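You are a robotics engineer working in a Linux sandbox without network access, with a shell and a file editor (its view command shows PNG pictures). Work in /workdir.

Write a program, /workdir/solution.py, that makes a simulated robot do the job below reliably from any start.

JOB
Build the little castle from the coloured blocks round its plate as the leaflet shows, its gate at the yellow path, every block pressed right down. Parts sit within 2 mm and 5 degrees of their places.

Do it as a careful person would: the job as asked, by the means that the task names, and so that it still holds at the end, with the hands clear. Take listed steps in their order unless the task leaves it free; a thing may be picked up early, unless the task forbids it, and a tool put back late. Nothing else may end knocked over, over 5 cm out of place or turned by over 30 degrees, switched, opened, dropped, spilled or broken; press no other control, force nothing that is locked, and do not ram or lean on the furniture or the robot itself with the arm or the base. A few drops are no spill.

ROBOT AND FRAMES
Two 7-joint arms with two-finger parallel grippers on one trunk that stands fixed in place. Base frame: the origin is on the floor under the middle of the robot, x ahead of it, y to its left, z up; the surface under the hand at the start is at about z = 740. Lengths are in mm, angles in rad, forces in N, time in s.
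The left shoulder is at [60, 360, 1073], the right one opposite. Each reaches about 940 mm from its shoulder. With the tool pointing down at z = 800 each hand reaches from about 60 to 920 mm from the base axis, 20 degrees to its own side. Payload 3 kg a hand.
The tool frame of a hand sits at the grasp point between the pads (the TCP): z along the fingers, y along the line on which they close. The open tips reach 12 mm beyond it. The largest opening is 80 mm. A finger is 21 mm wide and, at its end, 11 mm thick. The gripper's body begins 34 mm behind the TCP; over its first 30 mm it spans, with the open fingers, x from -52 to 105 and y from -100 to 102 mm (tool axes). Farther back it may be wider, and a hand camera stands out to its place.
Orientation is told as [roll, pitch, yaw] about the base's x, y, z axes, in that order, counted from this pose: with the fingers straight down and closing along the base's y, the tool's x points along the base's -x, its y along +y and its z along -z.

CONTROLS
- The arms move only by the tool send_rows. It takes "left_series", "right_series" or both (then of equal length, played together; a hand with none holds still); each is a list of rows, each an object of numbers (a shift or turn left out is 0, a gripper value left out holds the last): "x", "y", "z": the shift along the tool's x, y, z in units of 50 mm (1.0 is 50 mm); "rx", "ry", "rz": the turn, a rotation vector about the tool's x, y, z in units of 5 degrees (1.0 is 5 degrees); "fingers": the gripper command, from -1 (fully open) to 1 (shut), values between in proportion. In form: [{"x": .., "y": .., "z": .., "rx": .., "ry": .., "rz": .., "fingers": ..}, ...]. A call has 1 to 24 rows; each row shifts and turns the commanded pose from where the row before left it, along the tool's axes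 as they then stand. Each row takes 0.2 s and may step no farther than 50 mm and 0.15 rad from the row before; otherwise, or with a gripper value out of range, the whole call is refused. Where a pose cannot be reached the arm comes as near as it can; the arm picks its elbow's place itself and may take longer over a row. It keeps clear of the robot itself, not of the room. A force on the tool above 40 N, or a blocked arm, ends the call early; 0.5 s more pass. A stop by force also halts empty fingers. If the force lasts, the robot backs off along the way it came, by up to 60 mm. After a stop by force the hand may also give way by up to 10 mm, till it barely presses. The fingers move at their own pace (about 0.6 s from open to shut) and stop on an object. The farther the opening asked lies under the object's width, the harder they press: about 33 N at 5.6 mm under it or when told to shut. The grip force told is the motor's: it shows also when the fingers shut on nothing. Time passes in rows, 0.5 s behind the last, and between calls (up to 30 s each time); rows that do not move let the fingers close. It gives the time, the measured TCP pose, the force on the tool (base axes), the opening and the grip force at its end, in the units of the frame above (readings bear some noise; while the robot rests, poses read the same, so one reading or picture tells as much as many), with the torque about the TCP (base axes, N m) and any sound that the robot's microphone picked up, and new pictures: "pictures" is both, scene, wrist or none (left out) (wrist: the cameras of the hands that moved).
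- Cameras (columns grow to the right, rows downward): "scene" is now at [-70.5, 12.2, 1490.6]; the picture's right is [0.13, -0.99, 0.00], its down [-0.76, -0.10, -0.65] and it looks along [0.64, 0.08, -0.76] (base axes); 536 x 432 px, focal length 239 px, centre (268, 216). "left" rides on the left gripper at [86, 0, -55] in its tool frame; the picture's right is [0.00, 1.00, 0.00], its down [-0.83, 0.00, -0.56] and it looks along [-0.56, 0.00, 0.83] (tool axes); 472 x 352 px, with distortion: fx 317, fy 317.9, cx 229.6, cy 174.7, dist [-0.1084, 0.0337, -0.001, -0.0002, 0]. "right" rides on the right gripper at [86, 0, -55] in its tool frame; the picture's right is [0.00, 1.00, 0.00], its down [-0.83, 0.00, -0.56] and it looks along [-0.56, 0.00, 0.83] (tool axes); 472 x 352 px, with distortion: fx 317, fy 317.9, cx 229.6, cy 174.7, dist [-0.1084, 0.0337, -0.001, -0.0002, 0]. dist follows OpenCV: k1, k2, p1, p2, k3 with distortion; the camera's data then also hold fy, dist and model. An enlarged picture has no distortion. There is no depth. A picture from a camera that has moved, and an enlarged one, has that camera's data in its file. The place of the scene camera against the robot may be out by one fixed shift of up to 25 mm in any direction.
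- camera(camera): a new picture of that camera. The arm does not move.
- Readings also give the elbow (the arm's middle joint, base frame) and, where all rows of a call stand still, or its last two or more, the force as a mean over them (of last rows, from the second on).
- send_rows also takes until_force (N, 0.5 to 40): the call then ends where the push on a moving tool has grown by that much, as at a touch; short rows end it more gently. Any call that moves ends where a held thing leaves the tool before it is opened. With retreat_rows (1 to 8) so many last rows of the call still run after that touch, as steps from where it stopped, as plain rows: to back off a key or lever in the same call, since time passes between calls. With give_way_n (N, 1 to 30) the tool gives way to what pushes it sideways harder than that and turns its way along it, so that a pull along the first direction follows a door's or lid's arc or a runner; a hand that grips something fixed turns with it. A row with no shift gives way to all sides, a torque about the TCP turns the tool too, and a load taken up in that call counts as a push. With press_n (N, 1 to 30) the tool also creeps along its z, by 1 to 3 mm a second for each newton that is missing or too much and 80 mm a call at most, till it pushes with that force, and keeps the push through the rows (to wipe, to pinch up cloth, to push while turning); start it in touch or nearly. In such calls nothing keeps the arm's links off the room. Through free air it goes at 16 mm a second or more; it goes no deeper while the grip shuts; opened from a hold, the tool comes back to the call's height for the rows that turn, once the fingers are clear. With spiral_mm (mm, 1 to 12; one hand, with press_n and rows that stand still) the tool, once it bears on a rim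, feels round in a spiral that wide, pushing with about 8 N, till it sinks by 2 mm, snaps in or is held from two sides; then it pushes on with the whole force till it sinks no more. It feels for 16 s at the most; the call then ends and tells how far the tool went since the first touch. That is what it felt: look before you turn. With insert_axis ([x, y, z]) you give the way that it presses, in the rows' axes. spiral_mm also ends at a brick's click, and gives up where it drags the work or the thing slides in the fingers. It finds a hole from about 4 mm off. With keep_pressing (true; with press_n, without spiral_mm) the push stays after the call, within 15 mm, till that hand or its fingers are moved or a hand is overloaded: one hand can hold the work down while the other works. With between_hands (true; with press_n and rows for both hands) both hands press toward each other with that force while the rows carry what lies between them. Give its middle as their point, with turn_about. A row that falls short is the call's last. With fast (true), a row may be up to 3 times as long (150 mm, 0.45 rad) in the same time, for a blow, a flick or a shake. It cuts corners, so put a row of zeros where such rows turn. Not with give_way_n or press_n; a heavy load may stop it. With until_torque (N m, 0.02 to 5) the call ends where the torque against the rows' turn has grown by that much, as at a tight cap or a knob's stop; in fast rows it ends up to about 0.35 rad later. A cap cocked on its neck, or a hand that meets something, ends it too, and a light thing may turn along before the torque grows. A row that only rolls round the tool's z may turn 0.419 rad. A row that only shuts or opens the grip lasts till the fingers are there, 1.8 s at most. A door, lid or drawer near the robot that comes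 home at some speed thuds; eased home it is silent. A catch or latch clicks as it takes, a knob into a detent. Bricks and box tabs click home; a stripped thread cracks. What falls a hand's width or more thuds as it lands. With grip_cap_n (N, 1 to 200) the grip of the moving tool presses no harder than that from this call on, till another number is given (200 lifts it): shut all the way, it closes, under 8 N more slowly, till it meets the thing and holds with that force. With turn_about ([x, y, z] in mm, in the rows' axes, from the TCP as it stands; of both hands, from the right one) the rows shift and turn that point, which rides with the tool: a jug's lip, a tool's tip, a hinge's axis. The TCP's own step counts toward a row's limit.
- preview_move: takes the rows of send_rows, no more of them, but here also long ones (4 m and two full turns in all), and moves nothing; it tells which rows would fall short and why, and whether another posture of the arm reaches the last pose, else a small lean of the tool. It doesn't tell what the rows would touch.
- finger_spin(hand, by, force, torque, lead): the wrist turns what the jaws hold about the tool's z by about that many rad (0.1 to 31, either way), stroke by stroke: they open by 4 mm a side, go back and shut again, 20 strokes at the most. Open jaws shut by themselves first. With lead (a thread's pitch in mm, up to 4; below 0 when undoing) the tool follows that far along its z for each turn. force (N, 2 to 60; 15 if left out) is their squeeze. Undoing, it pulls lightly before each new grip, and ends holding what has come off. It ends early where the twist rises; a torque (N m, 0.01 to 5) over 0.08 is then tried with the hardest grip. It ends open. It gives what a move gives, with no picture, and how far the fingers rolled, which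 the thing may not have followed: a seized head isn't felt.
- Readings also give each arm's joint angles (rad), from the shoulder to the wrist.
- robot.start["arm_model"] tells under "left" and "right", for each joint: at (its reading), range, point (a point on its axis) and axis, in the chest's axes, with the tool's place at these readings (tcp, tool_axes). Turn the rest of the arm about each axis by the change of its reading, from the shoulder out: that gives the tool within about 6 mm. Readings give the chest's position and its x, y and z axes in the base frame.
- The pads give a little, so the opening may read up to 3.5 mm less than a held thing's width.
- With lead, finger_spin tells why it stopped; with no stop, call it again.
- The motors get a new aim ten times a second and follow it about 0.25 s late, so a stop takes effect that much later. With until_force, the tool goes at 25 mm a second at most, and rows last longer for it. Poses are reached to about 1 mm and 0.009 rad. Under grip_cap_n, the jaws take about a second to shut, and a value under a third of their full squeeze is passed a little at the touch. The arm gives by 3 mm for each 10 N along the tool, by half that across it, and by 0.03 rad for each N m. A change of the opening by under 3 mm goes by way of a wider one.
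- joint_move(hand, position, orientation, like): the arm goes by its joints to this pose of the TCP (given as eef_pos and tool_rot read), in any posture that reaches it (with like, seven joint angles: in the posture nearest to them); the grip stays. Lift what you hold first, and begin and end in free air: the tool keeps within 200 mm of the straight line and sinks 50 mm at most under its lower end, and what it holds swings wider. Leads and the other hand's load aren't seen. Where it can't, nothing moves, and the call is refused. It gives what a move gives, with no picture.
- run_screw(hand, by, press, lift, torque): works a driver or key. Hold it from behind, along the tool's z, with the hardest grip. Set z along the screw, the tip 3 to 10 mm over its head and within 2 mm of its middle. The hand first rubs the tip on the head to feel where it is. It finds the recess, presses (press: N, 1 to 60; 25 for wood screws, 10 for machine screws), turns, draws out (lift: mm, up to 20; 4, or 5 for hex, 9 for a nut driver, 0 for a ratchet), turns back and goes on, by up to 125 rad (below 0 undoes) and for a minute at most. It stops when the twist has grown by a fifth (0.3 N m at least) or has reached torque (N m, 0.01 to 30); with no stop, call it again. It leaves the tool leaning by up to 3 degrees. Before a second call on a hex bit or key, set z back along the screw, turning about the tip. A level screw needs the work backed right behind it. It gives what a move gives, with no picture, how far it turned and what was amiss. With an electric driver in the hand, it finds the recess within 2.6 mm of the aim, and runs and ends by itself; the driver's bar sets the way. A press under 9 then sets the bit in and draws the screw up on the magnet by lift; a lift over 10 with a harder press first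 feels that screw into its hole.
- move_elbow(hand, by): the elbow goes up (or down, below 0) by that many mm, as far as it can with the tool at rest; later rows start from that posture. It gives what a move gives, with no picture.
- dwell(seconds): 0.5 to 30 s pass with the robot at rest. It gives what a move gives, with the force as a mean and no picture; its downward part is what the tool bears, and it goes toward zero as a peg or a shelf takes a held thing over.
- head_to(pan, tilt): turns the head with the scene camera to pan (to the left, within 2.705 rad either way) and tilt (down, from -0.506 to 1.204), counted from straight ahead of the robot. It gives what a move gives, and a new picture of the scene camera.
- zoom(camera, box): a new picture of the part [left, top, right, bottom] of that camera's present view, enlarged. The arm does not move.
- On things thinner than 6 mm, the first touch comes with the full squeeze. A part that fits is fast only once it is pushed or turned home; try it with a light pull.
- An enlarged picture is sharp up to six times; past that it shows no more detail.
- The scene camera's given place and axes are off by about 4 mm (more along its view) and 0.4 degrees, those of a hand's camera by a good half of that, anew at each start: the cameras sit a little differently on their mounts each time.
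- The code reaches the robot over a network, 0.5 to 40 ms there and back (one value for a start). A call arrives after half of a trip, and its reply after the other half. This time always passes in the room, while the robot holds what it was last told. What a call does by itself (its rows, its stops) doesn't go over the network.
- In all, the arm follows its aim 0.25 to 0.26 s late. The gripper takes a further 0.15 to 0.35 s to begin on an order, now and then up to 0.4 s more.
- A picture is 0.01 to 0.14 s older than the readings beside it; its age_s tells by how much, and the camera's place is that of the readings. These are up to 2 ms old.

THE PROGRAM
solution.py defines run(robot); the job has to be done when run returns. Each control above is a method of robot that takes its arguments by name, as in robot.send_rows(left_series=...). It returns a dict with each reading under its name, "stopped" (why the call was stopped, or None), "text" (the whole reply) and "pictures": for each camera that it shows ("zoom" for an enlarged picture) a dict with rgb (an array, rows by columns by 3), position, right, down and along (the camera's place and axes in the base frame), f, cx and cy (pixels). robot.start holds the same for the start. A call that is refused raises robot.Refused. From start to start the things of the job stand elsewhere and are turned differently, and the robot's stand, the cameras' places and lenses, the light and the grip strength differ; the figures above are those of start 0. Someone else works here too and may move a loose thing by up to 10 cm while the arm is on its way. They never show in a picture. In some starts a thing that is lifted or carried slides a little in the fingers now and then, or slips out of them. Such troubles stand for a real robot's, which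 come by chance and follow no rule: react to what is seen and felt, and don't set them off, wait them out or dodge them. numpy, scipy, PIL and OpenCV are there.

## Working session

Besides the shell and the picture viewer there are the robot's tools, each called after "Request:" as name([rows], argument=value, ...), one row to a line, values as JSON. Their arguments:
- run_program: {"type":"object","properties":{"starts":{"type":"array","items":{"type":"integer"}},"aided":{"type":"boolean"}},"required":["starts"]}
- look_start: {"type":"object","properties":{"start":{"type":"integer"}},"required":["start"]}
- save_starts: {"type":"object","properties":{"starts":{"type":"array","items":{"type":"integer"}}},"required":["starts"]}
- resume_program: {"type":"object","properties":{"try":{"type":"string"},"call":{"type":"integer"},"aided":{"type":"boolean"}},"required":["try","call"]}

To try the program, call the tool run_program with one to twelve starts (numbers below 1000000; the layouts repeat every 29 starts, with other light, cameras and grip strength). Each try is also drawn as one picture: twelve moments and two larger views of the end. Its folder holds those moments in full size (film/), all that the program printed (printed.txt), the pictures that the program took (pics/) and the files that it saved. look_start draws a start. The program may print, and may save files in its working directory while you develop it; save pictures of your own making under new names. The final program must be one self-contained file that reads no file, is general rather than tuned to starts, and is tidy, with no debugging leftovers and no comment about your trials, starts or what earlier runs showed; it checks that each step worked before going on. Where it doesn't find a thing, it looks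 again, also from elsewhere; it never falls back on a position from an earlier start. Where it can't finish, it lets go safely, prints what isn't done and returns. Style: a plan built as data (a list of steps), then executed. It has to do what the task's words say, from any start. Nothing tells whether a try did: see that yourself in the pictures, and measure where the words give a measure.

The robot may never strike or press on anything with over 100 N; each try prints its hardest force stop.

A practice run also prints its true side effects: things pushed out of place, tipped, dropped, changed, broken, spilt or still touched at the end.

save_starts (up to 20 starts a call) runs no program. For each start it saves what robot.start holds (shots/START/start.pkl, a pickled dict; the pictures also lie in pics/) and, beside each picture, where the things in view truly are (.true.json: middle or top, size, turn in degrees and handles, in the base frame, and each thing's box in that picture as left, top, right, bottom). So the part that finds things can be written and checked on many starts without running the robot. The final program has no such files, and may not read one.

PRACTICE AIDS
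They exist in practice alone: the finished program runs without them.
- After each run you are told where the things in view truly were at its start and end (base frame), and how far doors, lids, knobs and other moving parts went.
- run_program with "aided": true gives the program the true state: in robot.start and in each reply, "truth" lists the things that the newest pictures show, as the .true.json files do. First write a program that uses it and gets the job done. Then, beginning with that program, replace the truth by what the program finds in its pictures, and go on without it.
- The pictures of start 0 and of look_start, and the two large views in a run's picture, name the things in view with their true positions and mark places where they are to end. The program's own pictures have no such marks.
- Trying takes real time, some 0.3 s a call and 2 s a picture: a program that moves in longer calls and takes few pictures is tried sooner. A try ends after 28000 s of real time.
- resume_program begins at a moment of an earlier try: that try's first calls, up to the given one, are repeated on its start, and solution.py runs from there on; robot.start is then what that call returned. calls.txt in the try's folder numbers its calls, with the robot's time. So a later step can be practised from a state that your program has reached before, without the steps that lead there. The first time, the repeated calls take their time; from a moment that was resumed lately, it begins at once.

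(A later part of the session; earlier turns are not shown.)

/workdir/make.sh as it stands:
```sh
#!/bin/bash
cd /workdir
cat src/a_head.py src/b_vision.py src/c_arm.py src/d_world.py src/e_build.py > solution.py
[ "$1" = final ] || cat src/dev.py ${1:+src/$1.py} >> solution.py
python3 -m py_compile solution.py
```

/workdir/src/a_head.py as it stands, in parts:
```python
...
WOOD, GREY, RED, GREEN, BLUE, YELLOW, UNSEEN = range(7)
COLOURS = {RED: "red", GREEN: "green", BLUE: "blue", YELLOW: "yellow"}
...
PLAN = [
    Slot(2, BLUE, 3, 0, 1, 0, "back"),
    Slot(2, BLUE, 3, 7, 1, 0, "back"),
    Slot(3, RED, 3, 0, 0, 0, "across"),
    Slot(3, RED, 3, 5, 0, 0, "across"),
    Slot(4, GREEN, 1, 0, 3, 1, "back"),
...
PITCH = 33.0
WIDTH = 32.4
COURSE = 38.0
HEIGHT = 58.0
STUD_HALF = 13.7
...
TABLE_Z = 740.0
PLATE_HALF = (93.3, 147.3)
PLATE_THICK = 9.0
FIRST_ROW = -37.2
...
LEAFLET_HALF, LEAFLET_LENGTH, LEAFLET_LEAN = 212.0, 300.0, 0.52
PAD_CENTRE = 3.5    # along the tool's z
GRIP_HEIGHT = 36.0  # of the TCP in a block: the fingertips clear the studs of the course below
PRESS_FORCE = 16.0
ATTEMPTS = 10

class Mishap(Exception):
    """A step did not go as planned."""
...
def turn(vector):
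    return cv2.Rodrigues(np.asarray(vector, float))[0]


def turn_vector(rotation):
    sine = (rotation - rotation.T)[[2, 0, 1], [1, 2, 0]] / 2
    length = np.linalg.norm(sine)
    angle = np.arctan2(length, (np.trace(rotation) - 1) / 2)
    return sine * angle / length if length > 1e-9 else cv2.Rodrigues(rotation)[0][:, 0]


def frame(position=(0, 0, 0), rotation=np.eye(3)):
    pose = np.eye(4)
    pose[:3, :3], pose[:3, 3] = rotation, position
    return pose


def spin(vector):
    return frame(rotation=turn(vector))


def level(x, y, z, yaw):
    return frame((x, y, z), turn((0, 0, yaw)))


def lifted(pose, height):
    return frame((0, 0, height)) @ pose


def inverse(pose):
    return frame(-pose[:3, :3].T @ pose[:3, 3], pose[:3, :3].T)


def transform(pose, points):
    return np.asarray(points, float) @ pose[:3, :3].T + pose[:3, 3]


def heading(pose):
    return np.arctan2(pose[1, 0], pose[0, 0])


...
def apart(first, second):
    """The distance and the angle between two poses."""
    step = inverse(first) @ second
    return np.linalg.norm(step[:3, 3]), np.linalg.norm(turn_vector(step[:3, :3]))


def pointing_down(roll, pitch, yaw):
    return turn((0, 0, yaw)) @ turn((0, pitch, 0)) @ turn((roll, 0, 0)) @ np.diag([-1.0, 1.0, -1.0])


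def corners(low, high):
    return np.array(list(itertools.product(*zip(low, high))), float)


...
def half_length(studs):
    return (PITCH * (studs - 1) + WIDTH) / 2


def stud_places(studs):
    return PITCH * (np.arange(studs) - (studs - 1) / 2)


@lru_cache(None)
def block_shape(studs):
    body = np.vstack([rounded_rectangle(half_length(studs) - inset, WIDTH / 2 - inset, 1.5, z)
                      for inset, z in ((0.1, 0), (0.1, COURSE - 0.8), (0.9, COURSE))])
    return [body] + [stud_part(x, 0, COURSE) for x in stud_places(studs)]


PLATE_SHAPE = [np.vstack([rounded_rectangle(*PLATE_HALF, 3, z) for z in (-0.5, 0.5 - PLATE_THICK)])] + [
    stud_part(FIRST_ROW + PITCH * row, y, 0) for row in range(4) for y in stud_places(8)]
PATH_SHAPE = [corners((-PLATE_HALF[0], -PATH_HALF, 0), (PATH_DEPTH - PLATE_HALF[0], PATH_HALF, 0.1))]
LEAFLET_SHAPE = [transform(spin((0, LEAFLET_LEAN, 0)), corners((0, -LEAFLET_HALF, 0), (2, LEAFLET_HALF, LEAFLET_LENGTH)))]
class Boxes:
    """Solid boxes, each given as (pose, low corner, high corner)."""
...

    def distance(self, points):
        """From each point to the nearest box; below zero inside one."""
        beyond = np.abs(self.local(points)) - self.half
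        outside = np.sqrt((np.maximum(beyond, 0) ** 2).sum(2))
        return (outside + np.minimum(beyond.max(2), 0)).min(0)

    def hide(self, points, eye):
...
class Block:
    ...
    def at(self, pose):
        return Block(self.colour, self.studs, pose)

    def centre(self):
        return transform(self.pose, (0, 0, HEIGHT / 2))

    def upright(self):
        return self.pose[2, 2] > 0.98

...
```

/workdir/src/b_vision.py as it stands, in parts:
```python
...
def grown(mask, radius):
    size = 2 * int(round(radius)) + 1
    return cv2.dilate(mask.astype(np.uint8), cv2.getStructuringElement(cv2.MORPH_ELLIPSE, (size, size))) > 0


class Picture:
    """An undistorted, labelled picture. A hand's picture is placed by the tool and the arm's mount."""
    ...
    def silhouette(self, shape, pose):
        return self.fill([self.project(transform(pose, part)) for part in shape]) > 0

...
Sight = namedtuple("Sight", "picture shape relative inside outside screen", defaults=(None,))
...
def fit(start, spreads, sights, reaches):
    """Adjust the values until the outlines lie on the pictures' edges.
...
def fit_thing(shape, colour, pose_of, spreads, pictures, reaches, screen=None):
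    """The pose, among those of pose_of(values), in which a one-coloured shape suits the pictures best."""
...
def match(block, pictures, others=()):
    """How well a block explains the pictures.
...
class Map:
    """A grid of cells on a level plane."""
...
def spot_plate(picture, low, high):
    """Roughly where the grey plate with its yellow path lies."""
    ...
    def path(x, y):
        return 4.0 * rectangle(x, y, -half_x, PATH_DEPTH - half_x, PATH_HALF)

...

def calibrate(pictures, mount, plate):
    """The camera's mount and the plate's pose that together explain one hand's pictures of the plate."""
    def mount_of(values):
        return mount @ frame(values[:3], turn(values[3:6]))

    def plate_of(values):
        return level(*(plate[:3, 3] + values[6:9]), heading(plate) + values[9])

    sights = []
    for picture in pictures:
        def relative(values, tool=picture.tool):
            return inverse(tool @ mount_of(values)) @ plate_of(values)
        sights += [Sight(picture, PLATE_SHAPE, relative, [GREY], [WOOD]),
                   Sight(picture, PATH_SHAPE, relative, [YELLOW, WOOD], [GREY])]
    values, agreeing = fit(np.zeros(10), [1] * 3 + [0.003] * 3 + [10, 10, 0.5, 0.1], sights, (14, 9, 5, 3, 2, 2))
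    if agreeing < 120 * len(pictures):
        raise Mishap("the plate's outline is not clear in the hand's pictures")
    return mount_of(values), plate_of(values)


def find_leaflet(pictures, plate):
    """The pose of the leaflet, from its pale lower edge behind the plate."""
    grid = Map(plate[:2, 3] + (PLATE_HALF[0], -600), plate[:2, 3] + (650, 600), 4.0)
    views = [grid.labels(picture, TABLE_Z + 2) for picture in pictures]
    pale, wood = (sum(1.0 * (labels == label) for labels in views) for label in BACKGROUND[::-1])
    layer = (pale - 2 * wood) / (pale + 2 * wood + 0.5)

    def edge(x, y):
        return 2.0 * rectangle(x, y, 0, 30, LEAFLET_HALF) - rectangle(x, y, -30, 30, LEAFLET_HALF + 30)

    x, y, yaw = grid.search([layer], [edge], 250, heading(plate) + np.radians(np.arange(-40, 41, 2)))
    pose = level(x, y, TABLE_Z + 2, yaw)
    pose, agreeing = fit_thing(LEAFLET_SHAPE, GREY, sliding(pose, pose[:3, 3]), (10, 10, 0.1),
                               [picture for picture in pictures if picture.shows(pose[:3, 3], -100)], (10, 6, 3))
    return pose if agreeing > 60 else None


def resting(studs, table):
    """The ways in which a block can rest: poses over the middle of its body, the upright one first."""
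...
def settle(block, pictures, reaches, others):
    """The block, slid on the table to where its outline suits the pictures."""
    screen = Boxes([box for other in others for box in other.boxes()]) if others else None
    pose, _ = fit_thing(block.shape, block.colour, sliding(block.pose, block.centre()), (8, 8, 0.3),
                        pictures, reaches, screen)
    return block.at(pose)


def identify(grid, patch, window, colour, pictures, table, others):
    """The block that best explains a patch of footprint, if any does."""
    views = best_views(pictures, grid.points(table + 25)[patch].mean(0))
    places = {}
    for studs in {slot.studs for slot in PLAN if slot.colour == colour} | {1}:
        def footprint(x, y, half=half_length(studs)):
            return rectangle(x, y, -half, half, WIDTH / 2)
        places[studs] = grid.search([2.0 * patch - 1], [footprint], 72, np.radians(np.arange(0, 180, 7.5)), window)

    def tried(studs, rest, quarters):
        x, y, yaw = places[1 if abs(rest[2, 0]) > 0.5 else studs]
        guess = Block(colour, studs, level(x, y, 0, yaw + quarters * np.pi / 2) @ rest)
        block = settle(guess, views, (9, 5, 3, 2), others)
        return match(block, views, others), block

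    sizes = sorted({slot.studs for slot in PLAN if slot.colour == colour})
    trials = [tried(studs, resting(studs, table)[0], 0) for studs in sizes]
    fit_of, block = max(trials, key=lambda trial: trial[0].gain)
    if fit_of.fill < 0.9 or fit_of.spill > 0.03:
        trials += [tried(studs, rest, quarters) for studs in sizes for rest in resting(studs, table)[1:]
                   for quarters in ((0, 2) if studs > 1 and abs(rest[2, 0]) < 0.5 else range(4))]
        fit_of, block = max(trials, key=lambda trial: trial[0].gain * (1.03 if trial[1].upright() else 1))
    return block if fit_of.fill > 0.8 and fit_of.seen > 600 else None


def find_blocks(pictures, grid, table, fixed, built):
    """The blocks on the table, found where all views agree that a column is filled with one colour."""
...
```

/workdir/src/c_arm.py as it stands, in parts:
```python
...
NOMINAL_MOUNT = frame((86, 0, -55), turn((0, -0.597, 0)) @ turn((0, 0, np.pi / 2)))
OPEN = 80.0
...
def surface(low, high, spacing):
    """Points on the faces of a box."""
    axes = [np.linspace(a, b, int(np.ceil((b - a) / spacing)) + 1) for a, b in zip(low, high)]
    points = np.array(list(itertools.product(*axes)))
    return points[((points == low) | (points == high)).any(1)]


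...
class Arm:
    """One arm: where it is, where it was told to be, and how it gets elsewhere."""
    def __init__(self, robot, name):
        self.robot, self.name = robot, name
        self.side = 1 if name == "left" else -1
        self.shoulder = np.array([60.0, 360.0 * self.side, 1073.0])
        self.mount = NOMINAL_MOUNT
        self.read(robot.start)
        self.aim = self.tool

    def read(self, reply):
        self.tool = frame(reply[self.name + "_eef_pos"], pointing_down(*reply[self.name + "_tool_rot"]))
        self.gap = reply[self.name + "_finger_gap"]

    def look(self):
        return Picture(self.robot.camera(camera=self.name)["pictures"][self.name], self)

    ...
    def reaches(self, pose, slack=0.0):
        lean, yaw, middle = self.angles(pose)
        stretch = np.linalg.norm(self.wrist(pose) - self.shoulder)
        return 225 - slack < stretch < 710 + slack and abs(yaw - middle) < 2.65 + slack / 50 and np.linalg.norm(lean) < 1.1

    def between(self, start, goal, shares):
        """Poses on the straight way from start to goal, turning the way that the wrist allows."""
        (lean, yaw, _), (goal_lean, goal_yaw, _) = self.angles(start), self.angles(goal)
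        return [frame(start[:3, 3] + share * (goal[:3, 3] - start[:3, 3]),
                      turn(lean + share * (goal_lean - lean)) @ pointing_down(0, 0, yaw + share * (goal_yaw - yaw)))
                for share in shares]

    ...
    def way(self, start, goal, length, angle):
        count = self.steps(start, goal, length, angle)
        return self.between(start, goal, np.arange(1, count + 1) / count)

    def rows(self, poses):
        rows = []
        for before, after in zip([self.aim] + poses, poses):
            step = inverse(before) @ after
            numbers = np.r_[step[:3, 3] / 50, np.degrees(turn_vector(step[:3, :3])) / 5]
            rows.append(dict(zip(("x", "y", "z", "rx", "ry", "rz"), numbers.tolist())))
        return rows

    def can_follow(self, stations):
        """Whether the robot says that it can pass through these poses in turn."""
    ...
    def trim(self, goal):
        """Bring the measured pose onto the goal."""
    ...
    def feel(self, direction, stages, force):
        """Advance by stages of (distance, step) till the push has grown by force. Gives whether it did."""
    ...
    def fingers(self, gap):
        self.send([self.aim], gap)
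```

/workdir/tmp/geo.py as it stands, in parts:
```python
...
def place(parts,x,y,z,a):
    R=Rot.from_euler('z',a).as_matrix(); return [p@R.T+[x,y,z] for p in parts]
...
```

```bash
cd /workdir; python3 - <<'EOF'
import re
p='src/a_head.py'; s=open(p).read()
s=s.replace('''    def distance(self, points):
        """From each point to the nearest box; below zero inside one."""
        beyond = np.abs(self.local(points)) - self.half
        outside = np.sqrt((np.maximum(beyond, 0) ** 2).sum(2))
        return (outside + np.minimum(beyond.max(2), 0)).min(0)
''','''    def distances(self, points):
        """From each box to each point; below zero inside."""
        beyond = np.abs(self.local(points)) - self.half
        return np.sqrt((np.maximum(beyond, 0) ** 2).sum(2)) + np.minimum(beyond.max(2), 0)

    def distance(self, points):
        return self.distances(points).min(0)

    def gaps(self, spheres):
        """From each box to the nearest of the spheres (x, y, z, radius)."""
        return (self.distances(spheres[:, :3]) - spheres[:, 3]).min(1)
''')
s=s.replace('''PRESS_FORCE = 16.0
''','''HOVER = 75.0        # above a grasp or a seat, where the hand looks before it goes down
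PRESS_FORCE = 16.0
DOWN = np.array([0.0, 0.0, -1.0])
''')
open(p,'w').write(s)

p='src/b_vision.py'; s=open(p).read()
a=s.index('def calibrate('); b=s.index('def find_leaflet(')
s=s[:a]+'''def calibrate(albums, plate):
    """The plate's pose and the cameras' mounts that together explain each hand's pictures of the plate."""
    def plate_of(values):
        return level(*(plate[:3, 3] + values[:3]), heading(plate) + values[3])

    def mount_of(values, hand):
        shift, angles = values[4:].reshape(-1, 2, 3)[hand]
        return NOMINAL_MOUNT @ frame(shift, turn(angles))

    sights = []
    for hand, album in enumerate(albums):
        for picture in album:
            def relative(values, tool=picture.tool, hand=hand):
                return inverse(tool @ mount_of(values, hand)) @ plate_of(values)
            sights += [Sight(picture, PLATE_SHAPE, relative, [GREY], [WOOD]),
                       Sight(picture, PATH_SHAPE, relative, [YELLOW, WOOD], [GREY])]
    spreads = [10, 10, 0.1, 0.1] + ([1] * 3 + [0.003] * 3) * len(albums)
    values, agreeing = fit(np.zeros(len(spreads)), spreads, sights, (14, 9, 5, 3, 2, 2))
    if agreeing < 60 * len(sights) or min(map(len, albums)) < 2:
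        raise Mishap("the plate's outline is not clear in the hands' pictures")
    return plate_of(values), [mount_of(values, hand) for hand in range(len(albums))]


'''+s[b:]
s=s.replace("return block if fit_of.fill > 0.8 and fit_of.seen > 600 else None","return block if fit_of.fill > 0.8 and fit_of.spill < 0.5 and fit_of.seen > 600 else None")
open(p,'w').write(s)

p='src/c_arm.py'; s=open(p).read()
s=s.replace('''        self.mount = NOMINAL_MOUNT
        self.read(robot.start)
''','''        self.rest = frame((320, 480 * self.side, 1060), pointing_down(0, 0, 0))
        self.mount = NOMINAL_MOUNT
        self.load = None  # the block in the fingers, posed in the tool's frame
        self.read(robot.start)
''')
s=s.replace('''    def between(self, start, goal, shares):''','''    def spheres(self, pose, gap, load=None):
        """The hand, its load and the lowest place of the forearm, with the tool at this pose."""
        local = hand_spheres(round(gap))
        if load is not None:
            local = np.vstack([local, np.c_[transform(load.pose, block_points(load.studs)),
                                            np.zeros(len(block_points(load.studs)))]])
        wrist = self.wrist(pose)
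        forearm = wrist + np.linspace(0, 0.5, 6)[:, None] * (self.shoulder - wrist)
        return np.vstack([np.c_[transform(pose, local[:, :3]), local[:, 3]], np.c_[forearm, np.full(6, 65)]])

    def between(self, start, goal, shares):''')
s=s.replace('''@lru_cache(None)
def hand_spheres(gap):''','''@lru_cache(None)
def block_points(studs):
    return surface((-half_length(studs), -WIDTH / 2, 0), (half_length(studs), WIDTH / 2, HEIGHT), 20)


@lru_cache(None)
def hand_spheres(gap):''')
s=s.replace('''numbers.tolist())))''','''numbers.round(6).tolist())))''')
open(p,'w').write(s)
EOF
cat > src/d_world.py <<'EOF'


# ---------------------------------------------------------------- the table

# Views of the plate for calibration: yaw from the way out of the shoulder, pitch, distance.
PLATE_VIEWS = [(0.0, 0.45, 340), (1.2, 0.0, 300), (-1.3, 0.2, 300), (-2.7, 0.4, 300)]
# Rounds of views of the table, as places in the plate's frame. The later ones serve if a block is missing.
TABLE_VIEWS = [[(x, y) for y, xs in ((390, (0, 220)), (130, (220, 0)), (-130, (0, 220)), (-390, (220, 0))) for x in xs],
               [(x, y) for y in (480, 240, 0, -240, -480) for x in (-110, 110, 320)]]


class Site:
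    """What stands on the table, and safe ways for the hands among it."""

    def __init__(self, robot):
        self.robot = robot
        self.arms = [Arm(robot, "left"), Arm(robot, "right")]
        self.plate = self.leaflet = None
        self.loose, self.built = [], []
        self.ground = []  # points known to lie on the table
        self.calibrated = self.surveyed = False

    def seat(self, slot):
        """The block of a slot, in its place."""
        back = slot.runs == "back"
        middle = (slot.studs - 1) / 2
        x = FIRST_ROW + PITCH * (slot.row + middle * back)
        y = PITCH * (3.5 - slot.column - middle * (not back))
        return Block(slot.colour, slot.studs, self.plate @ level(x, y, COURSE * slot.course, 0 if back else np.pi / 2))

    def fixtures(self):
        boxes = [(frame(), (200, -1500, 0), (1500, 1500, TABLE_Z))]
        if self.plate is not None:
            across = stud_places(8)[-1] + STUD_HALF
            boxes += [(self.plate, (-PLATE_HALF[0], -PLATE_HALF[1], -PLATE_THICK), (*PLATE_HALF, 0)),
                      (self.plate, (FIRST_ROW - STUD_HALF, -across, 0),
                       (FIRST_ROW + 3 * PITCH + STUD_HALF, across, HEIGHT - COURSE))]
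        if self.leaflet is not None:
            boxes.append((self.leaflet @ spin((0, LEAFLET_LEAN, 0)), (-4, -LEAFLET_HALF - 4, -5),
                          (150, LEAFLET_HALF + 4, LEAFLET_LENGTH + 4)))
        return boxes

    def obstacles(self, arm, loose=None, parked=True):
        """All that this arm must keep clear of, with the other hand at its rest or where it is now."""
        blocks = self.built + (self.loose if loose is None else loose)
        hands = [(other.rest if parked else other.aim, (-90, -120, -330), (120, 120, 30))
                 for other in self.arms if other is not arm]
        return Boxes(self.fixtures() + hands + [box for block in blocks for box in block.boxes()])

    def route(self, arm, start, goal, gap, load=None, parked=True):
        """Stations on a short way up, across and down that has room to spare; None if there is none."""
        obstacles = self.obstacles(arm, parked=parked)

        def room(pose):
            return obstacles.gaps(arm.spheres(pose, gap, load)).min() if arm.reaches(pose, 6) else -np.inf

        def raised(pose, height, inward):
            outward = (pose[:3, 3] - arm.shoulder) * (1, 1, 0)
            inward = min(inward / np.linalg.norm(outward), max(1 - 450 / np.linalg.norm(outward), 0))
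            return lifted(frame(-inward * outward) @ pose, max(height - pose[2, 3], 0))

        least = min(room(start) - 2, room(goal) - 2, 8)
        best, lowest = None, np.inf
        for rise, inward in itertools.product((0, 30, 70, 120, 180, 250), (0, 60, 180)):
            height = min(start[2, 3], goal[2, 3]) + rise
            stations = [raised(start, height, inward), raised(goal, height, inward), goal]
            legs = [(first, second) for first, second in zip([start] + stations, stations) if max(apart(first, second)) > 0.01]
            cost = sum(apart(*leg)[0] for leg in legs)
            for pose in (pose for leg in legs for pose in arm.way(*leg, 25, 0.25)):
                if cost < lowest:
                    free = room(pose)
                    cost += max(35 - free, 0) ** 2 / 6 if free > least else np.inf
            if cost < lowest:
                best, lowest = [second for _, second in legs], cost
        return best

    def travel(self, arm, goal, gap=None):
        """Take a hand through free air to a pose, with the other one out of the way."""
        if goal is not arm.rest:
            self.park([other for other in self.arms if other is not arm])
        stations = self.route(arm, arm.aim, goal, max(arm.gap, gap or 0), arm.load, parked=False)
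        if stations is None:
            raise Mishap("no clear way for the %s hand" % arm.name)
        for station in stations:
            arm.move(station, gap)

    def park(self, arms):
        for arm in arms:
            if apart(arm.aim, arm.rest)[0] > 10:
                self.travel(arm, arm.rest, OPEN)

    def view(self, arm, target, distance, yaw, pitch):
        """Pictures of a point: one, from nearer the shoulder if need be, or none."""
        rotation = pointing_down(0, pitch, yaw)
        pose = frame(-rotation @ transform(arm.mount, (0, 0, distance)), rotation)
        axis = np.cross(target - arm.shoulder, (0, 0, 1))
        obstacles = self.obstacles(arm)
        for swing in np.arange(0, 0.8, 0.15):
            goal = frame(target, turn(swing * axis / np.linalg.norm(axis))) @ pose
            if arm.reaches(goal, -10) and obstacles.gaps(arm.spheres(goal, OPEN)).min() > 40:
                self.travel(arm, goal, OPEN)
                return [arm.look()]
        return []

    def nearest_arm(self, point):
        return min(self.arms, key=lambda arm: np.linalg.norm(point - arm.shoulder))

    def find_plate(self):
        """Spot the plate with the head, then measure it and calibrate the hands' cameras on it."""
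        self.park(self.arms)
        for pan, tilt in ((0, 0.87), (-0.4, 0.8), (0.4, 0.8)):
            picture = Picture(self.robot.head_to(pan=pan, tilt=tilt)["pictures"]["scene"])
            rough = spot_plate(picture, (200, -700), (950, 700))
            if rough is None:
                continue
            for picture in self.view(self.nearest_arm(rough[:3, 3]), rough[:3, 3], 400, heading(rough), 0.45):
                self.plate = spot_plate(picture, rough[:2, 3] - 260, rough[:2, 3] + 260)
            if self.plate is not None:
                break
        else:
            raise Mishap("the plate is not to be seen")
        albums = []
        for arm in self.arms:
            outward = self.plate[:3, 3] - arm.shoulder
            albums.append([picture for yaw, pitch, distance in PLATE_VIEWS for picture in self.view(
                arm, self.plate[:3, 3], distance, np.arctan2(outward[1], outward[0]) + arm.side * yaw, pitch)])
        self.plate, mounts = calibrate(albums, self.plate)
        for arm, mount in zip(self.arms, mounts):
            arm.mount = mount
        self.calibrated = True

    def survey(self):
        """Find the leaflet and all loose blocks afresh."""
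        pictures = []
        grid = Map(self.plate[:2, 3] - (280, 680), self.plate[:2, 3] + (480, 680), 3.0)
        for places in TABLE_VIEWS:
            for x, y in places:
                target = transform(self.plate, (x, y, 0))
                pictures += self.view(self.nearest_arm(target), target, 450, heading(self.plate), 0.55)
            leaflet = find_leaflet(pictures, self.plate)
            self.leaflet = self.leaflet if leaflet is None else leaflet
            self.loose = find_blocks(pictures, grid, TABLE_Z, Boxes(self.fixtures()), self.built)
            if self.leaflet is not None and len(self.loose + self.built) >= len(PLAN):
                break
        if self.leaflet is None:
            raise Mishap("the leaflet is not to be seen")
        self.ground += [block.centre()[:2] for block in self.loose]
        self.surveyed = True

    def confirm(self, block, picture):
        """Measure a loose block in a close picture, and check that nothing near it has moved."""
        others = [other for other in self.loose + self.built if other is not block]
        measured = settle(block, [picture], (6, 3, 2, 1.2, 1.2), others)
        agreement = match(measured, [picture], others)
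        if agreement.fill < 0.93 or agreement.spill > 0.05 or agreement.seen < 300:
            raise Mishap("the block is not where it was")
        block.pose = measured.pose
        strange = picture.silhouette([corners((-60, -60, 0), (60, 60, 30))], level(*block.centre()[:2], TABLE_Z, 0))
        strange &= np.isin(picture.labels, list(COLOURS))
        known = picture.silhouette(PATH_SHAPE, self.plate) | picture.silhouette(LEAFLET_SHAPE, self.leaflet)
        for other in others + [block]:
            known |= picture.silhouette(other.shape, other.pose)
        scale = picture.scale(block.centre())
        if (strange & ~grown(known, 5 * scale)).sum() > 200 * scale ** 2:
            raise Mishap("something has been moved near the block")
EOF
cat > src/e_build.py <<'EOF'


# ---------------------------------------------------------------- choosing moves

# An arm takes a block with the tool at grasp (in the block's frame), its fingers this far open
# beforehand, and brings it to the pose goal.
Move = namedtuple("Move", "arm block grasp opening goal")


def symmetries(studs):
    return [spin((0, 0, quarter * np.pi / 2)) for quarter in (range(4) if studs == 1 else (0, 2))]


def width_across(block, grasp):
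    return np.abs(grasp[:3, 1]) @ (2 * half_length(block.studs), WIDTH, HEIGHT)


def crowding(arm, pose, gap, obstacles):
    """How tight the way straight down to a pose is; infinite if it is blocked or out of reach."""
    if not (arm.reaches(pose) and arm.reaches(lifted(pose, HOVER))):
        return np.inf
    gaps = np.min([obstacles.gaps(arm.spheres(lifted(pose, height), gap)) for height in (0, 15, 40)], 0)
    strain = max(np.linalg.norm(arm.wrist(pose) - arm.shoulder) - 660, 0) + 60 * max(abs(np.subtract(*arm.angles(pose)[1:])) - 2, 0)
    return (np.maximum(14 - gaps, 0) ** 2).sum() + strain if gaps.min() > 2 else np.inf


def best_opening(arm, block, grasp, obstacles):
    """The crowding of a grasp, and the opening of the fingers with which it is least."""
    openings = {min(width_across(block, grasp) + 2 * margin, OPEN) for margin in (4, 7, 12)}
    return min((crowding(arm, block.pose @ grasp, opening, obstacles), opening) for opening in openings)


def direct_moves(site, block, seat, loose):
    """The (cost, move) pairs that take an upright block straight to its seat."""
    moves = []
    offsets = [offset for offset in (0, 8, -8, 16, -16, 30, -30) if abs(offset) < half_length(block.studs) - 14]
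    for arm in site.arms if block.upright() else []:
        obstacles = site.obstacles(arm, loose)
        for offset, symmetry in itertools.product(offsets, symmetries(block.studs)):
            grasp = symmetry @ frame((offset, 0, GRIP_HEIGHT), pointing_down(0, 0, 0))
            at_block, opening = best_opening(arm, block, grasp, obstacles)
            for goal in [seat.pose @ other for other in symmetries(block.studs) if at_block < np.inf]:
                turning = abs(arm.angles(block.pose @ grasp)[1] - arm.angles(goal @ grasp)[1])
                cost = at_block + crowding(arm, goal @ grasp, WIDTH + 10, obstacles) + offset ** 2 / 3 + 5 * turning
                if cost < np.inf:
                    moves.append((cost, Move(arm, block, grasp, opening, goal)))
    return moves


def feasible(site, move):
    """Whether there is a clear way for a move that the arm can follow."""
    arm = move.arm
    grip, release = move.block.pose @ move.grasp, move.goal @ move.grasp
    there = site.route(arm, arm.aim, lifted(grip, HOVER), move.opening)
    onward = site.route(arm, lifted(grip, HOVER), lifted(release, HOVER), move.opening)
    return there is not None and onward is not None and arm.can_follow(there + [grip] + onward + [release])


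def first_feasible(site, moves):
    for _, move in sorted(moves, key=lambda pair: pair[0])[:12]:
        site.park([other for other in site.arms if other is not move.arm])
        if feasible(site, move):
            return move
    return None


@lru_cache(None)
def any_grasps(studs):
    """Grasps from all sides on each pair of faces that the fingers can span."""
    half = np.array([half_length(studs), WIDTH / 2, COURSE / 2])
    spots = {0: [(0, y, z) for y in (-8, 0, 8) for z in (8, 20, 32)] if studs <= 2 else [],
             1: [(x, 0, z) for x in {0, half[0] - 12, 12 - half[0]} for z in (8, 20, 32)],
             2: [(x, y, HEIGHT / 2) for x in stud_places(studs) for y in (-3, 3)]}
    grasps = []
    for axis, sign, angle in itertools.product(range(3), (1, -1), np.radians(np.arange(0, 360, 7.5))):
        closing = sign * np.eye(3)[axis]
        along = turn(closing * angle) @ np.eye(3)[axis - 1]
        rotation = np.c_[np.cross(closing, along), closing, along]
        grasps += [frame(spot - PAD_CENTRE * along, rotation) for spot in spots[axis]]
    return grasps


def free_spots(site, others, near):
    """Places on the table with room around them, the best first."""
    plate = transform(site.plate, corners((-PLATE_HALF[0], -PLATE_HALF[1], 0), (*PLATE_HALF, 0)))[:, :2]
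    hull = cv2.convexHull(np.vstack([plate, *site.ground]).astype(np.float32))
    grid = Map(hull.min((0, 1)), hull.max((0, 1)), 20.0)
    points = np.array([point for point in grid.points(TABLE_Z + 5).reshape(-1, 3)
                       if cv2.pointPolygonTest(hull, tuple(point[:2]), True) > 10])
    room = Boxes(site.fixtures()[1:] + [box for other in others for box in other.boxes()]).distance(points)
    merit = np.minimum(room, 85) - 0.06 * np.linalg.norm(points - near, axis=1)
    spots = []
    for point in points[room > 30][np.argsort(-merit[room > 30])]:
        if all(np.linalg.norm(point - spot) > 50 for spot in spots):
            spots.append(point)
    return spots


def set_down_poses(site, arm, block, grasps, rests, near, useful):
    """The (cost, grasp, goal) options for putting a block on a free spot, spot by spot."""
    others = [other for other in site.loose if other is not block]
    for spot, rest in itertools.product(free_spots(site, others, near)[:14], rests):
        options = []
        for yaw in np.radians(np.arange(0, 360, 30)):
            placed = block.at(level(*spot[:2], 0, yaw) @ rest)
            if site.obstacles(arm, others).distances(transform(placed.pose, block_points(block.studs)))[1:].min() < 15:
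                continue
            obstacles = site.obstacles(arm, others + [placed])
            costs = [(cost + crowding(arm, placed.pose @ grasp, min(width_across(block, grasp) + 12, OPEN), obstacles),
                      grasp, placed.pose) for cost, grasp in grasps]
            costs = [option for option in costs if option[0] < np.inf]
            if costs and useful(placed, others):
                options += costs
        if options:
            yield options


def relay(site, block, rests, near, useful):
    """A move that puts a block down elsewhere, resting in one of the given ways, so that useful(block, others)."""
    for arm in sorted(site.arms, key=lambda arm: np.linalg.norm(block.centre() - arm.shoulder)):
        obstacles = site.obstacles(arm)
        for rest in rests:
            grasps, openings = [], {}
            for grasp in any_grasps(block.studs):
                leans = [np.arccos(np.clip(-(pose @ grasp)[2, 2], -1, 1)) for pose in (block.pose, rest)]
                if max(leans) < 1.1:
                    cost, openings[id(grasp)] = best_opening(arm, block, grasp, obstacles)
                    off_centre = np.linalg.norm(grasp[:3, 3] - (0, 0, COURSE / 2))
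                    grasps.append((cost + 60 * max(leans) ** 2 + off_centre, grasp))
            grasps = sorted((pair for pair in grasps if pair[0] < np.inf), key=lambda pair: pair[0])[:20]
            for options in set_down_poses(site, arm, block, grasps, [rest] if grasps else [], near, useful):
                move = first_feasible(site, [(cost, Move(arm, block, grasp, openings[id(grasp)], goal))
                                             for cost, grasp, goal in options])
                if move:
                    return move
    return None


def choose_move(site, seat):
    """The next move toward filling a seat, and whether it is the one that fills it."""
    def ready(block, others):
        return bool(direct_moves(site, block, seat, others + [block]))

    blocks = [block for block in site.loose if (block.colour, block.studs) == (seat.colour, seat.studs)]
    if not blocks:
        raise Mishap("no such block is to be seen")
    side = np.sign(round(transform(inverse(site.plate), seat.centre())[1])) * site.plate[:3, 1]
    move = first_feasible(site, [(cost - side @ block.centre(), move) for block in blocks
                                 for cost, move in direct_moves(site, block, seat, site.loose)])
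    if move:
        return move, True
    for block in sorted(blocks, key=lambda block: (not block.upright(), -side @ block.centre())):
        move = relay(site, block, resting(block.studs, TABLE_Z)[:1], seat.centre(), ready)
        if move:
            return move, False
    raise Mishap("the hands can't get at the block")


# ---------------------------------------------------------------- making moves

def pick(site, move):
    arm, block = move.arm, move.block
    site.travel(arm, lifted(block.pose @ move.grasp, HOVER), move.opening)
    site.confirm(block, arm.look())
    above = lifted(block.pose @ move.grasp, 45)
    arm.move(above)
    arm.trim(above)
    if arm.feel(DOWN, [(45, 5)], 6):
        raise Mishap("the fingers met something beside the block")
    arm.fingers(0)
    if not -3.5 < arm.gap - width_across(block, move.grasp) < 1.5:
        raise Mishap("the fingers did not close on the block")
    site.loose.remove(block)
    arm.load = block.at(inverse(move.grasp))
    arm.move(lifted(arm.aim, HOVER))


def measure_load(arm):
    """Find how the block sits between the pads: it can slide and swing there, but no more."""
    load, picture = arm.load, arm.look()

    def pose_of(values):
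        return arm.tool @ frame((values[0], 0, values[1]), turn((0, values[2], 0))) @ load.pose

    pose, agreeing = fit_thing(load.shape, load.colour, pose_of, (5, 2, 0.05), [picture], (10, 6, 3, 1.5, 1, 1))
    agreement = match(load.at(pose), [picture])
    if agreeing < 30 or agreement.fill < 0.9:
        raise Mishap("the block is not in the fingers as it should be")
    arm.load = load.at(inverse(arm.tool) @ pose)


def let_go(arm, opening):
    arm.fingers(opening)
    arm.load = None
    arm.move(lifted(arm.aim, HOVER))


def put_down(site, arm, goal):
    """Set the load on the table."""
    site.travel(arm, lifted(goal @ inverse(arm.load.pose), HOVER))
    measure_load(arm)
    arm.move(lifted(goal @ inverse(arm.load.pose), 20))
    if not arm.feel(DOWN, [(15, 5), (12, 1.25)], 4):
        raise Mishap("the table is not where it should be")
    site.loose.append(arm.load.at(goal))
    let_go(arm, arm.gap + 12)


def press_home(site, arm, goal):
    """Press the load onto the studs of its seat."""
    site.travel(arm, lifted(goal @ inverse(arm.load.pose), HOVER))
    measure_load(arm)
    seated = goal @ inverse(arm.load.pose)
    shy = np.zeros(3)
    for other in site.built:
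        if abs(other.pose[2, 3] - goal[2, 3]) < 5:
            body = Boxes(other.boxes()[:1])
            points = transform(goal, block_points(arm.load.studs))
            shy += [2 * axis for axis in (*site.plate[:3, :2].T, *-site.plate[:3, :2].T)
                    if body.distance(points).min() < 2 < body.distance(points + 2 * axis).min()] or np.zeros(3)
    arm.move(lifted(frame(shy) @ seated, 62))
    arm.trim(lifted(frame(shy) @ seated, 62))
    if arm.feel(DOWN, [(38, 5)], 6):
        raise Mishap("the block met something above its seat")
    arm.trim(lifted(seated, 24))
    arm.feel(DOWN, [(21, 2.6), (16, 1.25)], PRESS_FORCE)
    if arm.tool[2, 3] > seated[2, 3] + 1.5:
        raise Mishap("the block jammed on its studs")
    site.built.append(arm.load.at(goal))
    let_go(arm, WIDTH + 10)


def fill(site, slot):
    """Get a block into its slot, by way of the table where one move won't do."""
    for _ in range(6):
        if not site.calibrated:
            site.find_plate()
        if not site.surveyed:
            site.survey()
        move, final = choose_move(site, site.seat(slot))
        pick(site, move)
        if final:
            return press_home(site, move.arm, move.goal)
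        put_down(site, move.arm, move.goal)
    raise Mishap("the block does not get any nearer to its seat")


def run(robot):
    site = Site(robot)
    for slot in PLAN:
        fill(site, slot)
    site.park(site.arms)
EOF
cat > src/dev.py <<'EOF'


# ======== DEV HARNESS ========
import pickle, time, traceback, sys
np.set_printoptions(precision=2, suppress=True, linewidth=200)
LOG = []

class Recorder:
    def __init__(self, robot):
        self._r = robot; self.start = robot.start; self.Refused = robot.Refused; self.n = 0; self.truth = robot.start.get("truth"); self.last = robot.start
        LOG.append(("start", {}, robot.start))
    def __getattr__(self, name):
        f = getattr(self._r, name)
        def call(**kw):
            self.n += 1
            try:
                r = f(**kw)
            except self.Refused as e:
                print("   #%d %s REFUSED %s" % (self.n, name, e)); LOG.append((name, kw, str(e))); raise
            LOG.append((name, kw, r))
            if r.get("truth"): self.truth = r["truth"]
            if name == "preview_move" and "fall short" in r["text"]: print("   #%d preview: %s" % (self.n, r["text"][:400]))
            if name == "send_rows":
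                self.last = r
                h = "left" if "left_series" in kw else "right"
                odd = r["stopped"] or "out of reach" in r["text"] or "sound" in r["text"].lower() or "heard" in r["text"].lower()
                opts = {k: v for k, v in kw.items() if not k.endswith("_series")}
                if odd or opts or VERBOSE:
                    print("   #%d t=%.1f %s %d rows %s -> %s %s F=%s gap %.1f elbow z %.0f | %s" % (self.n, r["t"], h, len(kw[h + "_series"]), opts or "", np.array(r[h + "_eef_pos"]), np.round(r[h + "_tool_rot"], 3).tolist(), np.array(r[h + "_force"]), r[h + "_finger_gap"], r[h + "_elbow"][2], r["stopped"] or ""))
                    extra = [l for l in r["text"].split("\n") if not l.startswith(("t:", "left_", "right_", "chest", "head"))]
                    if odd and extra: print("      text:", " / ".join(extra)[:400])
            return r
        return call
VERBOSE = False
REC = None

def bs(b):
    return "%s%d c=%s yaw %.1f%s" % (COLOURS[b.colour], b.studs, b.centre().round(1), np.degrees(heading(b.pose)), "" if b.upright() else " NOT UPRIGHT z=%s" % b.pose[:3, 2])

def vs_truth(b):
    t = REC.truth
    if not t: return ""
    things = t["things"] if isinstance(t, dict) else t
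    things = [x for x in things if "centre" in x]
    if not things: return ""
    x = min(things, key=lambda x: np.linalg.norm(np.array(x["centre"]) - b.centre()))
    per = 90 if b.studs == 1 else 180
    return " | truth %s d=%s dyaw %.1f tilt %s" % (x["name"][:5], (b.centre() - x["centre"]).round(1), (np.degrees(heading(b.pose)) - x.get("yaw", 0) + per / 2) % per - per / 2, x.get("tilt"))

def hook(owner, name, after=None, before=None):
    g = globals()
    f = g[name] if owner is None else getattr(owner, name)
    def w(*a, **k):
        t0 = time.process_time()
        if before: before(*a, **k)
        try:
            r = f(*a, **k)
        except Mishap as e:
            print("  !! #%d %s: %s" % (REC.n, name, e)); raise
        if after: after(r, time.process_time() - t0, *a, **k)
        return r
    if owner is None: g[name] = w
    else: setattr(owner, name, w)

def _cal(r, dt, albums, plate):
    print("calibrate %.1fs views %s plate %s yaw %.2f (rough %s %.1f)" % (dt, [len(a) for a in albums], r[0][:3, 3], np.degrees(heading(r[0])), plate[:3, 3], np.degrees(heading(plate))))
    for m in r[1]:
        d = inverse(NOMINAL_MOUNT) @ m; print("   mount", d[:3, 3], np.degrees(turn_vector(d[:3, :3])))
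hook(None, "calibrate", _cal)
def _sur(r, dt, site):
    print("#%d survey %.1fs: %d loose, leaflet %s yaw %.1f" % (REC.n, dt, len(site.loose), site.leaflet[:3, 3], np.degrees(heading(site.leaflet))))
    for b in site.loose: print("     ", bs(b))
hook(Site, "survey", _sur)
_old = {}
hook(Site, "confirm", lambda r, dt, site, b, p: print("  #%d confirm %s moved %s%s" % (REC.n, bs(b), (b.centre() - _old["c"]).round(1), vs_truth(b))), lambda site, b, p: _old.update(c=b.centre()))
def _mv(r, dt, site, seat):
    m = r[0]
    print(" #%d move %.1fs %s %s %s grasp %s lean %.0f open %.0f -> %s" % (REC.n, dt, "FINAL" if r[1] else "RELAY", m.arm.name, bs(m.block), m.grasp[:3, 3], np.degrees(np.arccos(np.clip(-(m.block.pose @ m.grasp)[2, 2], -1, 1))), m.opening, bs(m.block.at(m.goal))))
hook(None, "choose_move", _mv)
def _ml(r, dt, arm):
    d = arm.load.pose @ inverse(_old["l"])
    print("  #%d load shift %s pitch %.1f%s" % (REC.n, d[:3, 3], np.degrees(turn_vector(d[:3, :3])[1]), vs_truth(arm.load.at(arm.tool @ arm.load.pose))))
hook(None, "measure_load", _ml, lambda arm: _old.update(l=arm.load.pose))
hook(None, "fill", None, lambda site, slot: print("== #%d t=%.0f" % (REC.n, REC.last["t"]), slot))
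for _n in ("pick", "press_home", "put_down"): hook(None, _n)
def _lg(arm, opening):
    if arm.load is not None: print("  #%d release %s" % (REC.n, bs(arm.load.at(arm.tool @ arm.load.pose))))
hook(None, "let_go", None, _lg)

_run = run
def run(robot):
    global REC
    REC = Recorder(robot)
    t0 = time.time()
    try:
        _run(REC)
    except Exception:
        traceback.print_exc(file=sys.stdout)
    print("DONE calls %d sim %.0f s real %.0f s cpu %.0f s" % (REC.n, REC.last["t"], time.time() - t0, time.process_time()))
    if not getattr(robot, "offline", False):
        pickle.dump(LOG, open("log.pkl", "wb"))
EOF
./make.sh; cat > tmp/t1.py <<'EOF'
import sys, pickle, time; sys.path.insert(0,'/workdir')
from solution import *
for n in range(20):
    st=pickle.load(open(f'/workdir/shots/{n}/start.pkl','rb'))
    t=time.time()
    p=spot_plate(Picture(st['pictures']['scene']),(200,-700),(950,700))
    print(n, None if p is None else (p[:3,3], np.degrees(heading(p))), round(time.time()-t,1), st['left_eef_pos'], st['right_eef_pos'])
EOF
python3 tmp/t1.py
```

```text
0 (array([496.,  28., 749.]), np.float64(0.0)) 3.0 [463.9, 340.7, 1085.4] [588.2, 8.1, 1092.9]
1 (array([492.,   0., 749.]), np.float64(0.0)) 3.1 [566.2, 396.4, 1032.2] [530.5, -114.0, 1057.0]
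2 (array([508., -64., 749.]), np.float64(0.0)) 3.1 [579.2, 359.5, 1017.4] [505.7, -192.2, 1030.6]
3 (array([ 476., -172.,  749.]), np.float64(0.0)) 3.0 [502.4, 134.8, 1050.9] [535.1, -265.0, 1051.6]
4 (array([592., -76., 749.]), np.float64(0.0)) 3.0 [560.3, 281.8, 1041.5] [642.0, -159.6, 1069.7]
5 (array([ 440., -140.,  749.]), np.float64(0.0)) 3.0 [568.6, 199.5, 991.1] [528.5, -242.9, 989.0]
6 (array([508., -12., 749.]), np.float64(0.0)) 3.0 [450.8, 374.3, 1082.4] [498.4, -147.3, 996.3]
7 (array([ 500., -172.,  749.]), np.float64(0.0)) 3.0 [647.9, 214.0, 1072.7] [635.8, -261.0, 991.5]
8 (array([ 488., -172.,  749.]), np.float64(-4.0)) 3.0 [508.0, 122.2, 1050.9] [549.9, -244.7, 1022.6]
9 (array([ 544., -124.,  749.]), np.float64(0.0)) 3.0 [465.9, 222.8, 1075.5] [583.7, -290.4, 1028.0]
10 (array([600., -96., 749.]), np.float64(0.0)) 3.0 [588.7, 211.5, 1081.7] [531.9, -201.8, 1090.2]
11 (array([608., -52., 749.]), np.float64(0.0)) 3.1 [526.7, 213.3, 1018.8] [641.3, -189.1, 1056.4]
12 (array([572., -56., 749.]), np.float64(0.0)) 3.0 [525.2, 265.1, 1076.4] [617.0, -153.9, 1014.6]
13 (array([484., -88., 749.]), np.float64(0.0)) 3.0 [514.2, 203.5, 1040.5] [650.1, -220.7, 1070.4]
14 (array([ 556., -108.,  749.]), np.float64(0.0)) 3.1 [488.7, 226.1, 1010.6] [494.7, -194.7, 990.0]
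15 (array([616., -16., 749.]), np.float64(-4.0)) 3.1 [581.9, 315.5, 1083.9] [633.9, -159.2, 996.5]
16 (array([544., -56., 749.]), np.float64(0.0)) 3.1 [527.3, 321.8, 1066.4] [543.3, -178.4, 1000.8]
17 (array([572., -64., 749.]), np.float64(0.0)) 3.2 [570.2, 362.5, 1009.9] [653.4, -183.9, 1016.8]
18 (array([452., -64., 749.]), np.float64(0.0)) 3.2 [433.6, 304.9, 1081.4] [524.2, -142.1, 1040.5]
19 (array([ 600., -124.,  749.]), np.float64(0.0)) 3.2 [521.0, 274.6, 1062.1] [525.1, -190.4, 1007.2]
```

Request:
run_program(starts=[0], aided=true)

```text
start 0: the program ran to its end; ended at 240 s after 124 calls; force stops 0; side effects: castle block is still touched; picture: runs/013_start0/film.png
truly, at the start (base frame, mm): three-stud castle block middle [720.0, 294.0, 769.0], turned -69.0 degrees; three-stud castle block middle [706.0, -397.0, 769.0], turned 137.0 degrees; three-stud castle block middle [505.0, -219.0, 769.0], turned -98.0 degrees; three-stud castle block middle [449.0, 474.0, 769.0], turned 31.0 degrees; two-stud castle block middle [443.0, -200.0, 769.0], turned -94.0 degrees; two-stud castle block middle [743.0, 103.0, 769.0], turned -98.0 degrees; one-stud castle block middle [464.0, 248.0, 769.0], turned -79.0 degrees; one-stud castle block middle [702.0, -70.0, 769.0], turned 105.0 degrees; two-stud castle block middle [591.0, 336.0, 769.0], turned -80.0 degrees; two-stud castle block middle [402.0, -301.0, 769.0], turned 46.0 degrees; four-stud castle block middle [729.0, -185.0, 769.0], turned -67.0 degrees; two-stud castle block middle [629.0, 153.0, 769.0], turned -93.0 degrees; two-stud castle block middle [629.0, 31.0, 769.0], turned -86.0 degrees; one-stud castle block middle [608.0, -96.0, 769.0], turned -109.0 degrees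; one-stud castle block middle [383.0, 314.0, 769.0], turned -134.0 degrees; two-stud castle block middle [672.0, 460.0, 769.0], turned -75.0 degrees
truly, at the end (base frame, mm): three-stud castle block middle [516.0, 156.0, 778.0], turned 0.0 degrees; three-stud castle block middle [517.0, -76.0, 778.0], turned 180.0 degrees; three-stud castle block middle [505.0, -219.0, 769.0], turned -98.0 degrees; three-stud castle block middle [449.0, 474.0, 769.0], turned 31.0 degrees; two-stud castle block middle [443.0, -200.0, 769.0], turned -94.0 degrees; two-stud castle block middle [743.0, 103.0, 769.0], turned -98.0 degrees; one-stud castle block middle [464.0, 248.0, 769.0], turned -79.0 degrees; one-stud castle block middle [702.0, -70.0, 769.0], turned 105.0 degrees; two-stud castle block middle [591.0, 336.0, 769.0], turned -80.0 degrees; two-stud castle block middle [402.0, -301.0, 769.0], turned 46.0 degrees; two-stud castle block middle [629.0, 153.0, 769.0], turned -93.0 degrees; two-stud castle block middle [629.0, 31.0, 769.0], turned -86.0 degrees; one-stud castle block middle [608.0, -96.0, 769.0], turned -109.0 degrees; one-stud castle block middle [383.0, 314.0, 769.0], turned -134.0 degrees; two-stud castle block middle [672.0, 460.0, 769.0], turned -75.0 degrees; castle leaflet middle [890.0, 9.0, 873.0], turned -91.0 degrees
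> [517.8 155.4 784. ] [-0.002, -0.035, 0.0] F=[ 0.  -0.1  0.9] gap 31.7 elbow z 1324 | stopped in row 19 (left hand): the force on the tool changed by as much as was asked; the commanded pose now lies on the row's line, as far along as the tool got
      text: left joints allow a turn about the tool's z of: [4.887, -2.443] / stopped in row 19 (left hand): the force on the tool changed by as much as was asked; the commanded pose now lies on the row's line, as far along as the tool got
  #99 release blue3 c=[517.4 155.4 776.8] yaw 180.0
== #101 t=205 Slot(step=2, colour=4, studs=3, column=7, row=1, course=0, runs='back')
 #103 move 0.6s FINAL right blue3 c=[ 706.7 -397.4  769. ] yaw 136.9 grasp [ 0.  0. 36.] lean 0 open 56 -> blue3 c=[517.  -75.6 778.1] yaw 180.0
  #106 confirm blue3 c=[ 704.4 -395.9  769. ] yaw 136.9 moved [-2.3  1.4  0. ] | truth three d=[-1.6  1.1  0. ] dyaw -0.1 tilt 0
   #111 t=221.7 right 9 rows {'until_force': 6} -> [ 703.8 -395.9  776.4] [-0.005, 0.004, 2.389] F=[-0.4  0.4  0.4] gap 55.7 elbow z 1246 | 
  #115 load shift [ 1.51  0.   -2.56] pitch -4.5 | truth three d=[-1.3 -0.3  3.2] dyaw 0.1 tilt 0
   #120 t=233.7 right 8 rows {'until_force': 6} -> [515.3 -75.9 807.4] [-0.004, 0.08, -3.142] F=[ 0.3 -1.  -0.4] gap 31.8 elbow z 1317 | 
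   #124 t=240.1 right 22 rows {'until_force': 16.0} -> [514.  -75.6 784.8] [-0.003, 0.08, 3.142] F=[-1.3  0.7  1.5] gap 31.8 elbow z 1300 | stopped in row 15 (right hand): the force on the tool changed by as much as was asked; the commanded pose now lies on the row's line, as far along as the tool got
      text: right joints allow a turn about the tool's z of: [5.411, -1.92] / stopped in row 15 (right hand): the force on the tool changed by as much as was asked; the commanded pose now lies on the row's line, as far along as the tool got
  !! #124 press_home: the block jammed on its studs
  !! #124 fill: the block jammed on its studs
Traceback (most recent call last):
  File "solution.py", line 1288, in run
    _run(REC)
    ~~~~^^^^^
  File "solution.py", line 1191, in run
    fill(site, slot)
    ~~~~^^^^^^^^^^^^
  File "solution.py", line 1249, in w
    r = f(*a, **k)
  File "solution.py", line 1183, in fill
    return press_home(site, move.arm, move.goal)
  File "solution.py", line 1249, in w
    r = f(*a, **k)
  File "solution.py", line 1168, in press_home
    raise Mishap("the block jammed on its studs")
<run_path>.Mishap: the block jammed on its studs
DONE calls 124 sim 240 s real 150 s cpu 37 s
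```

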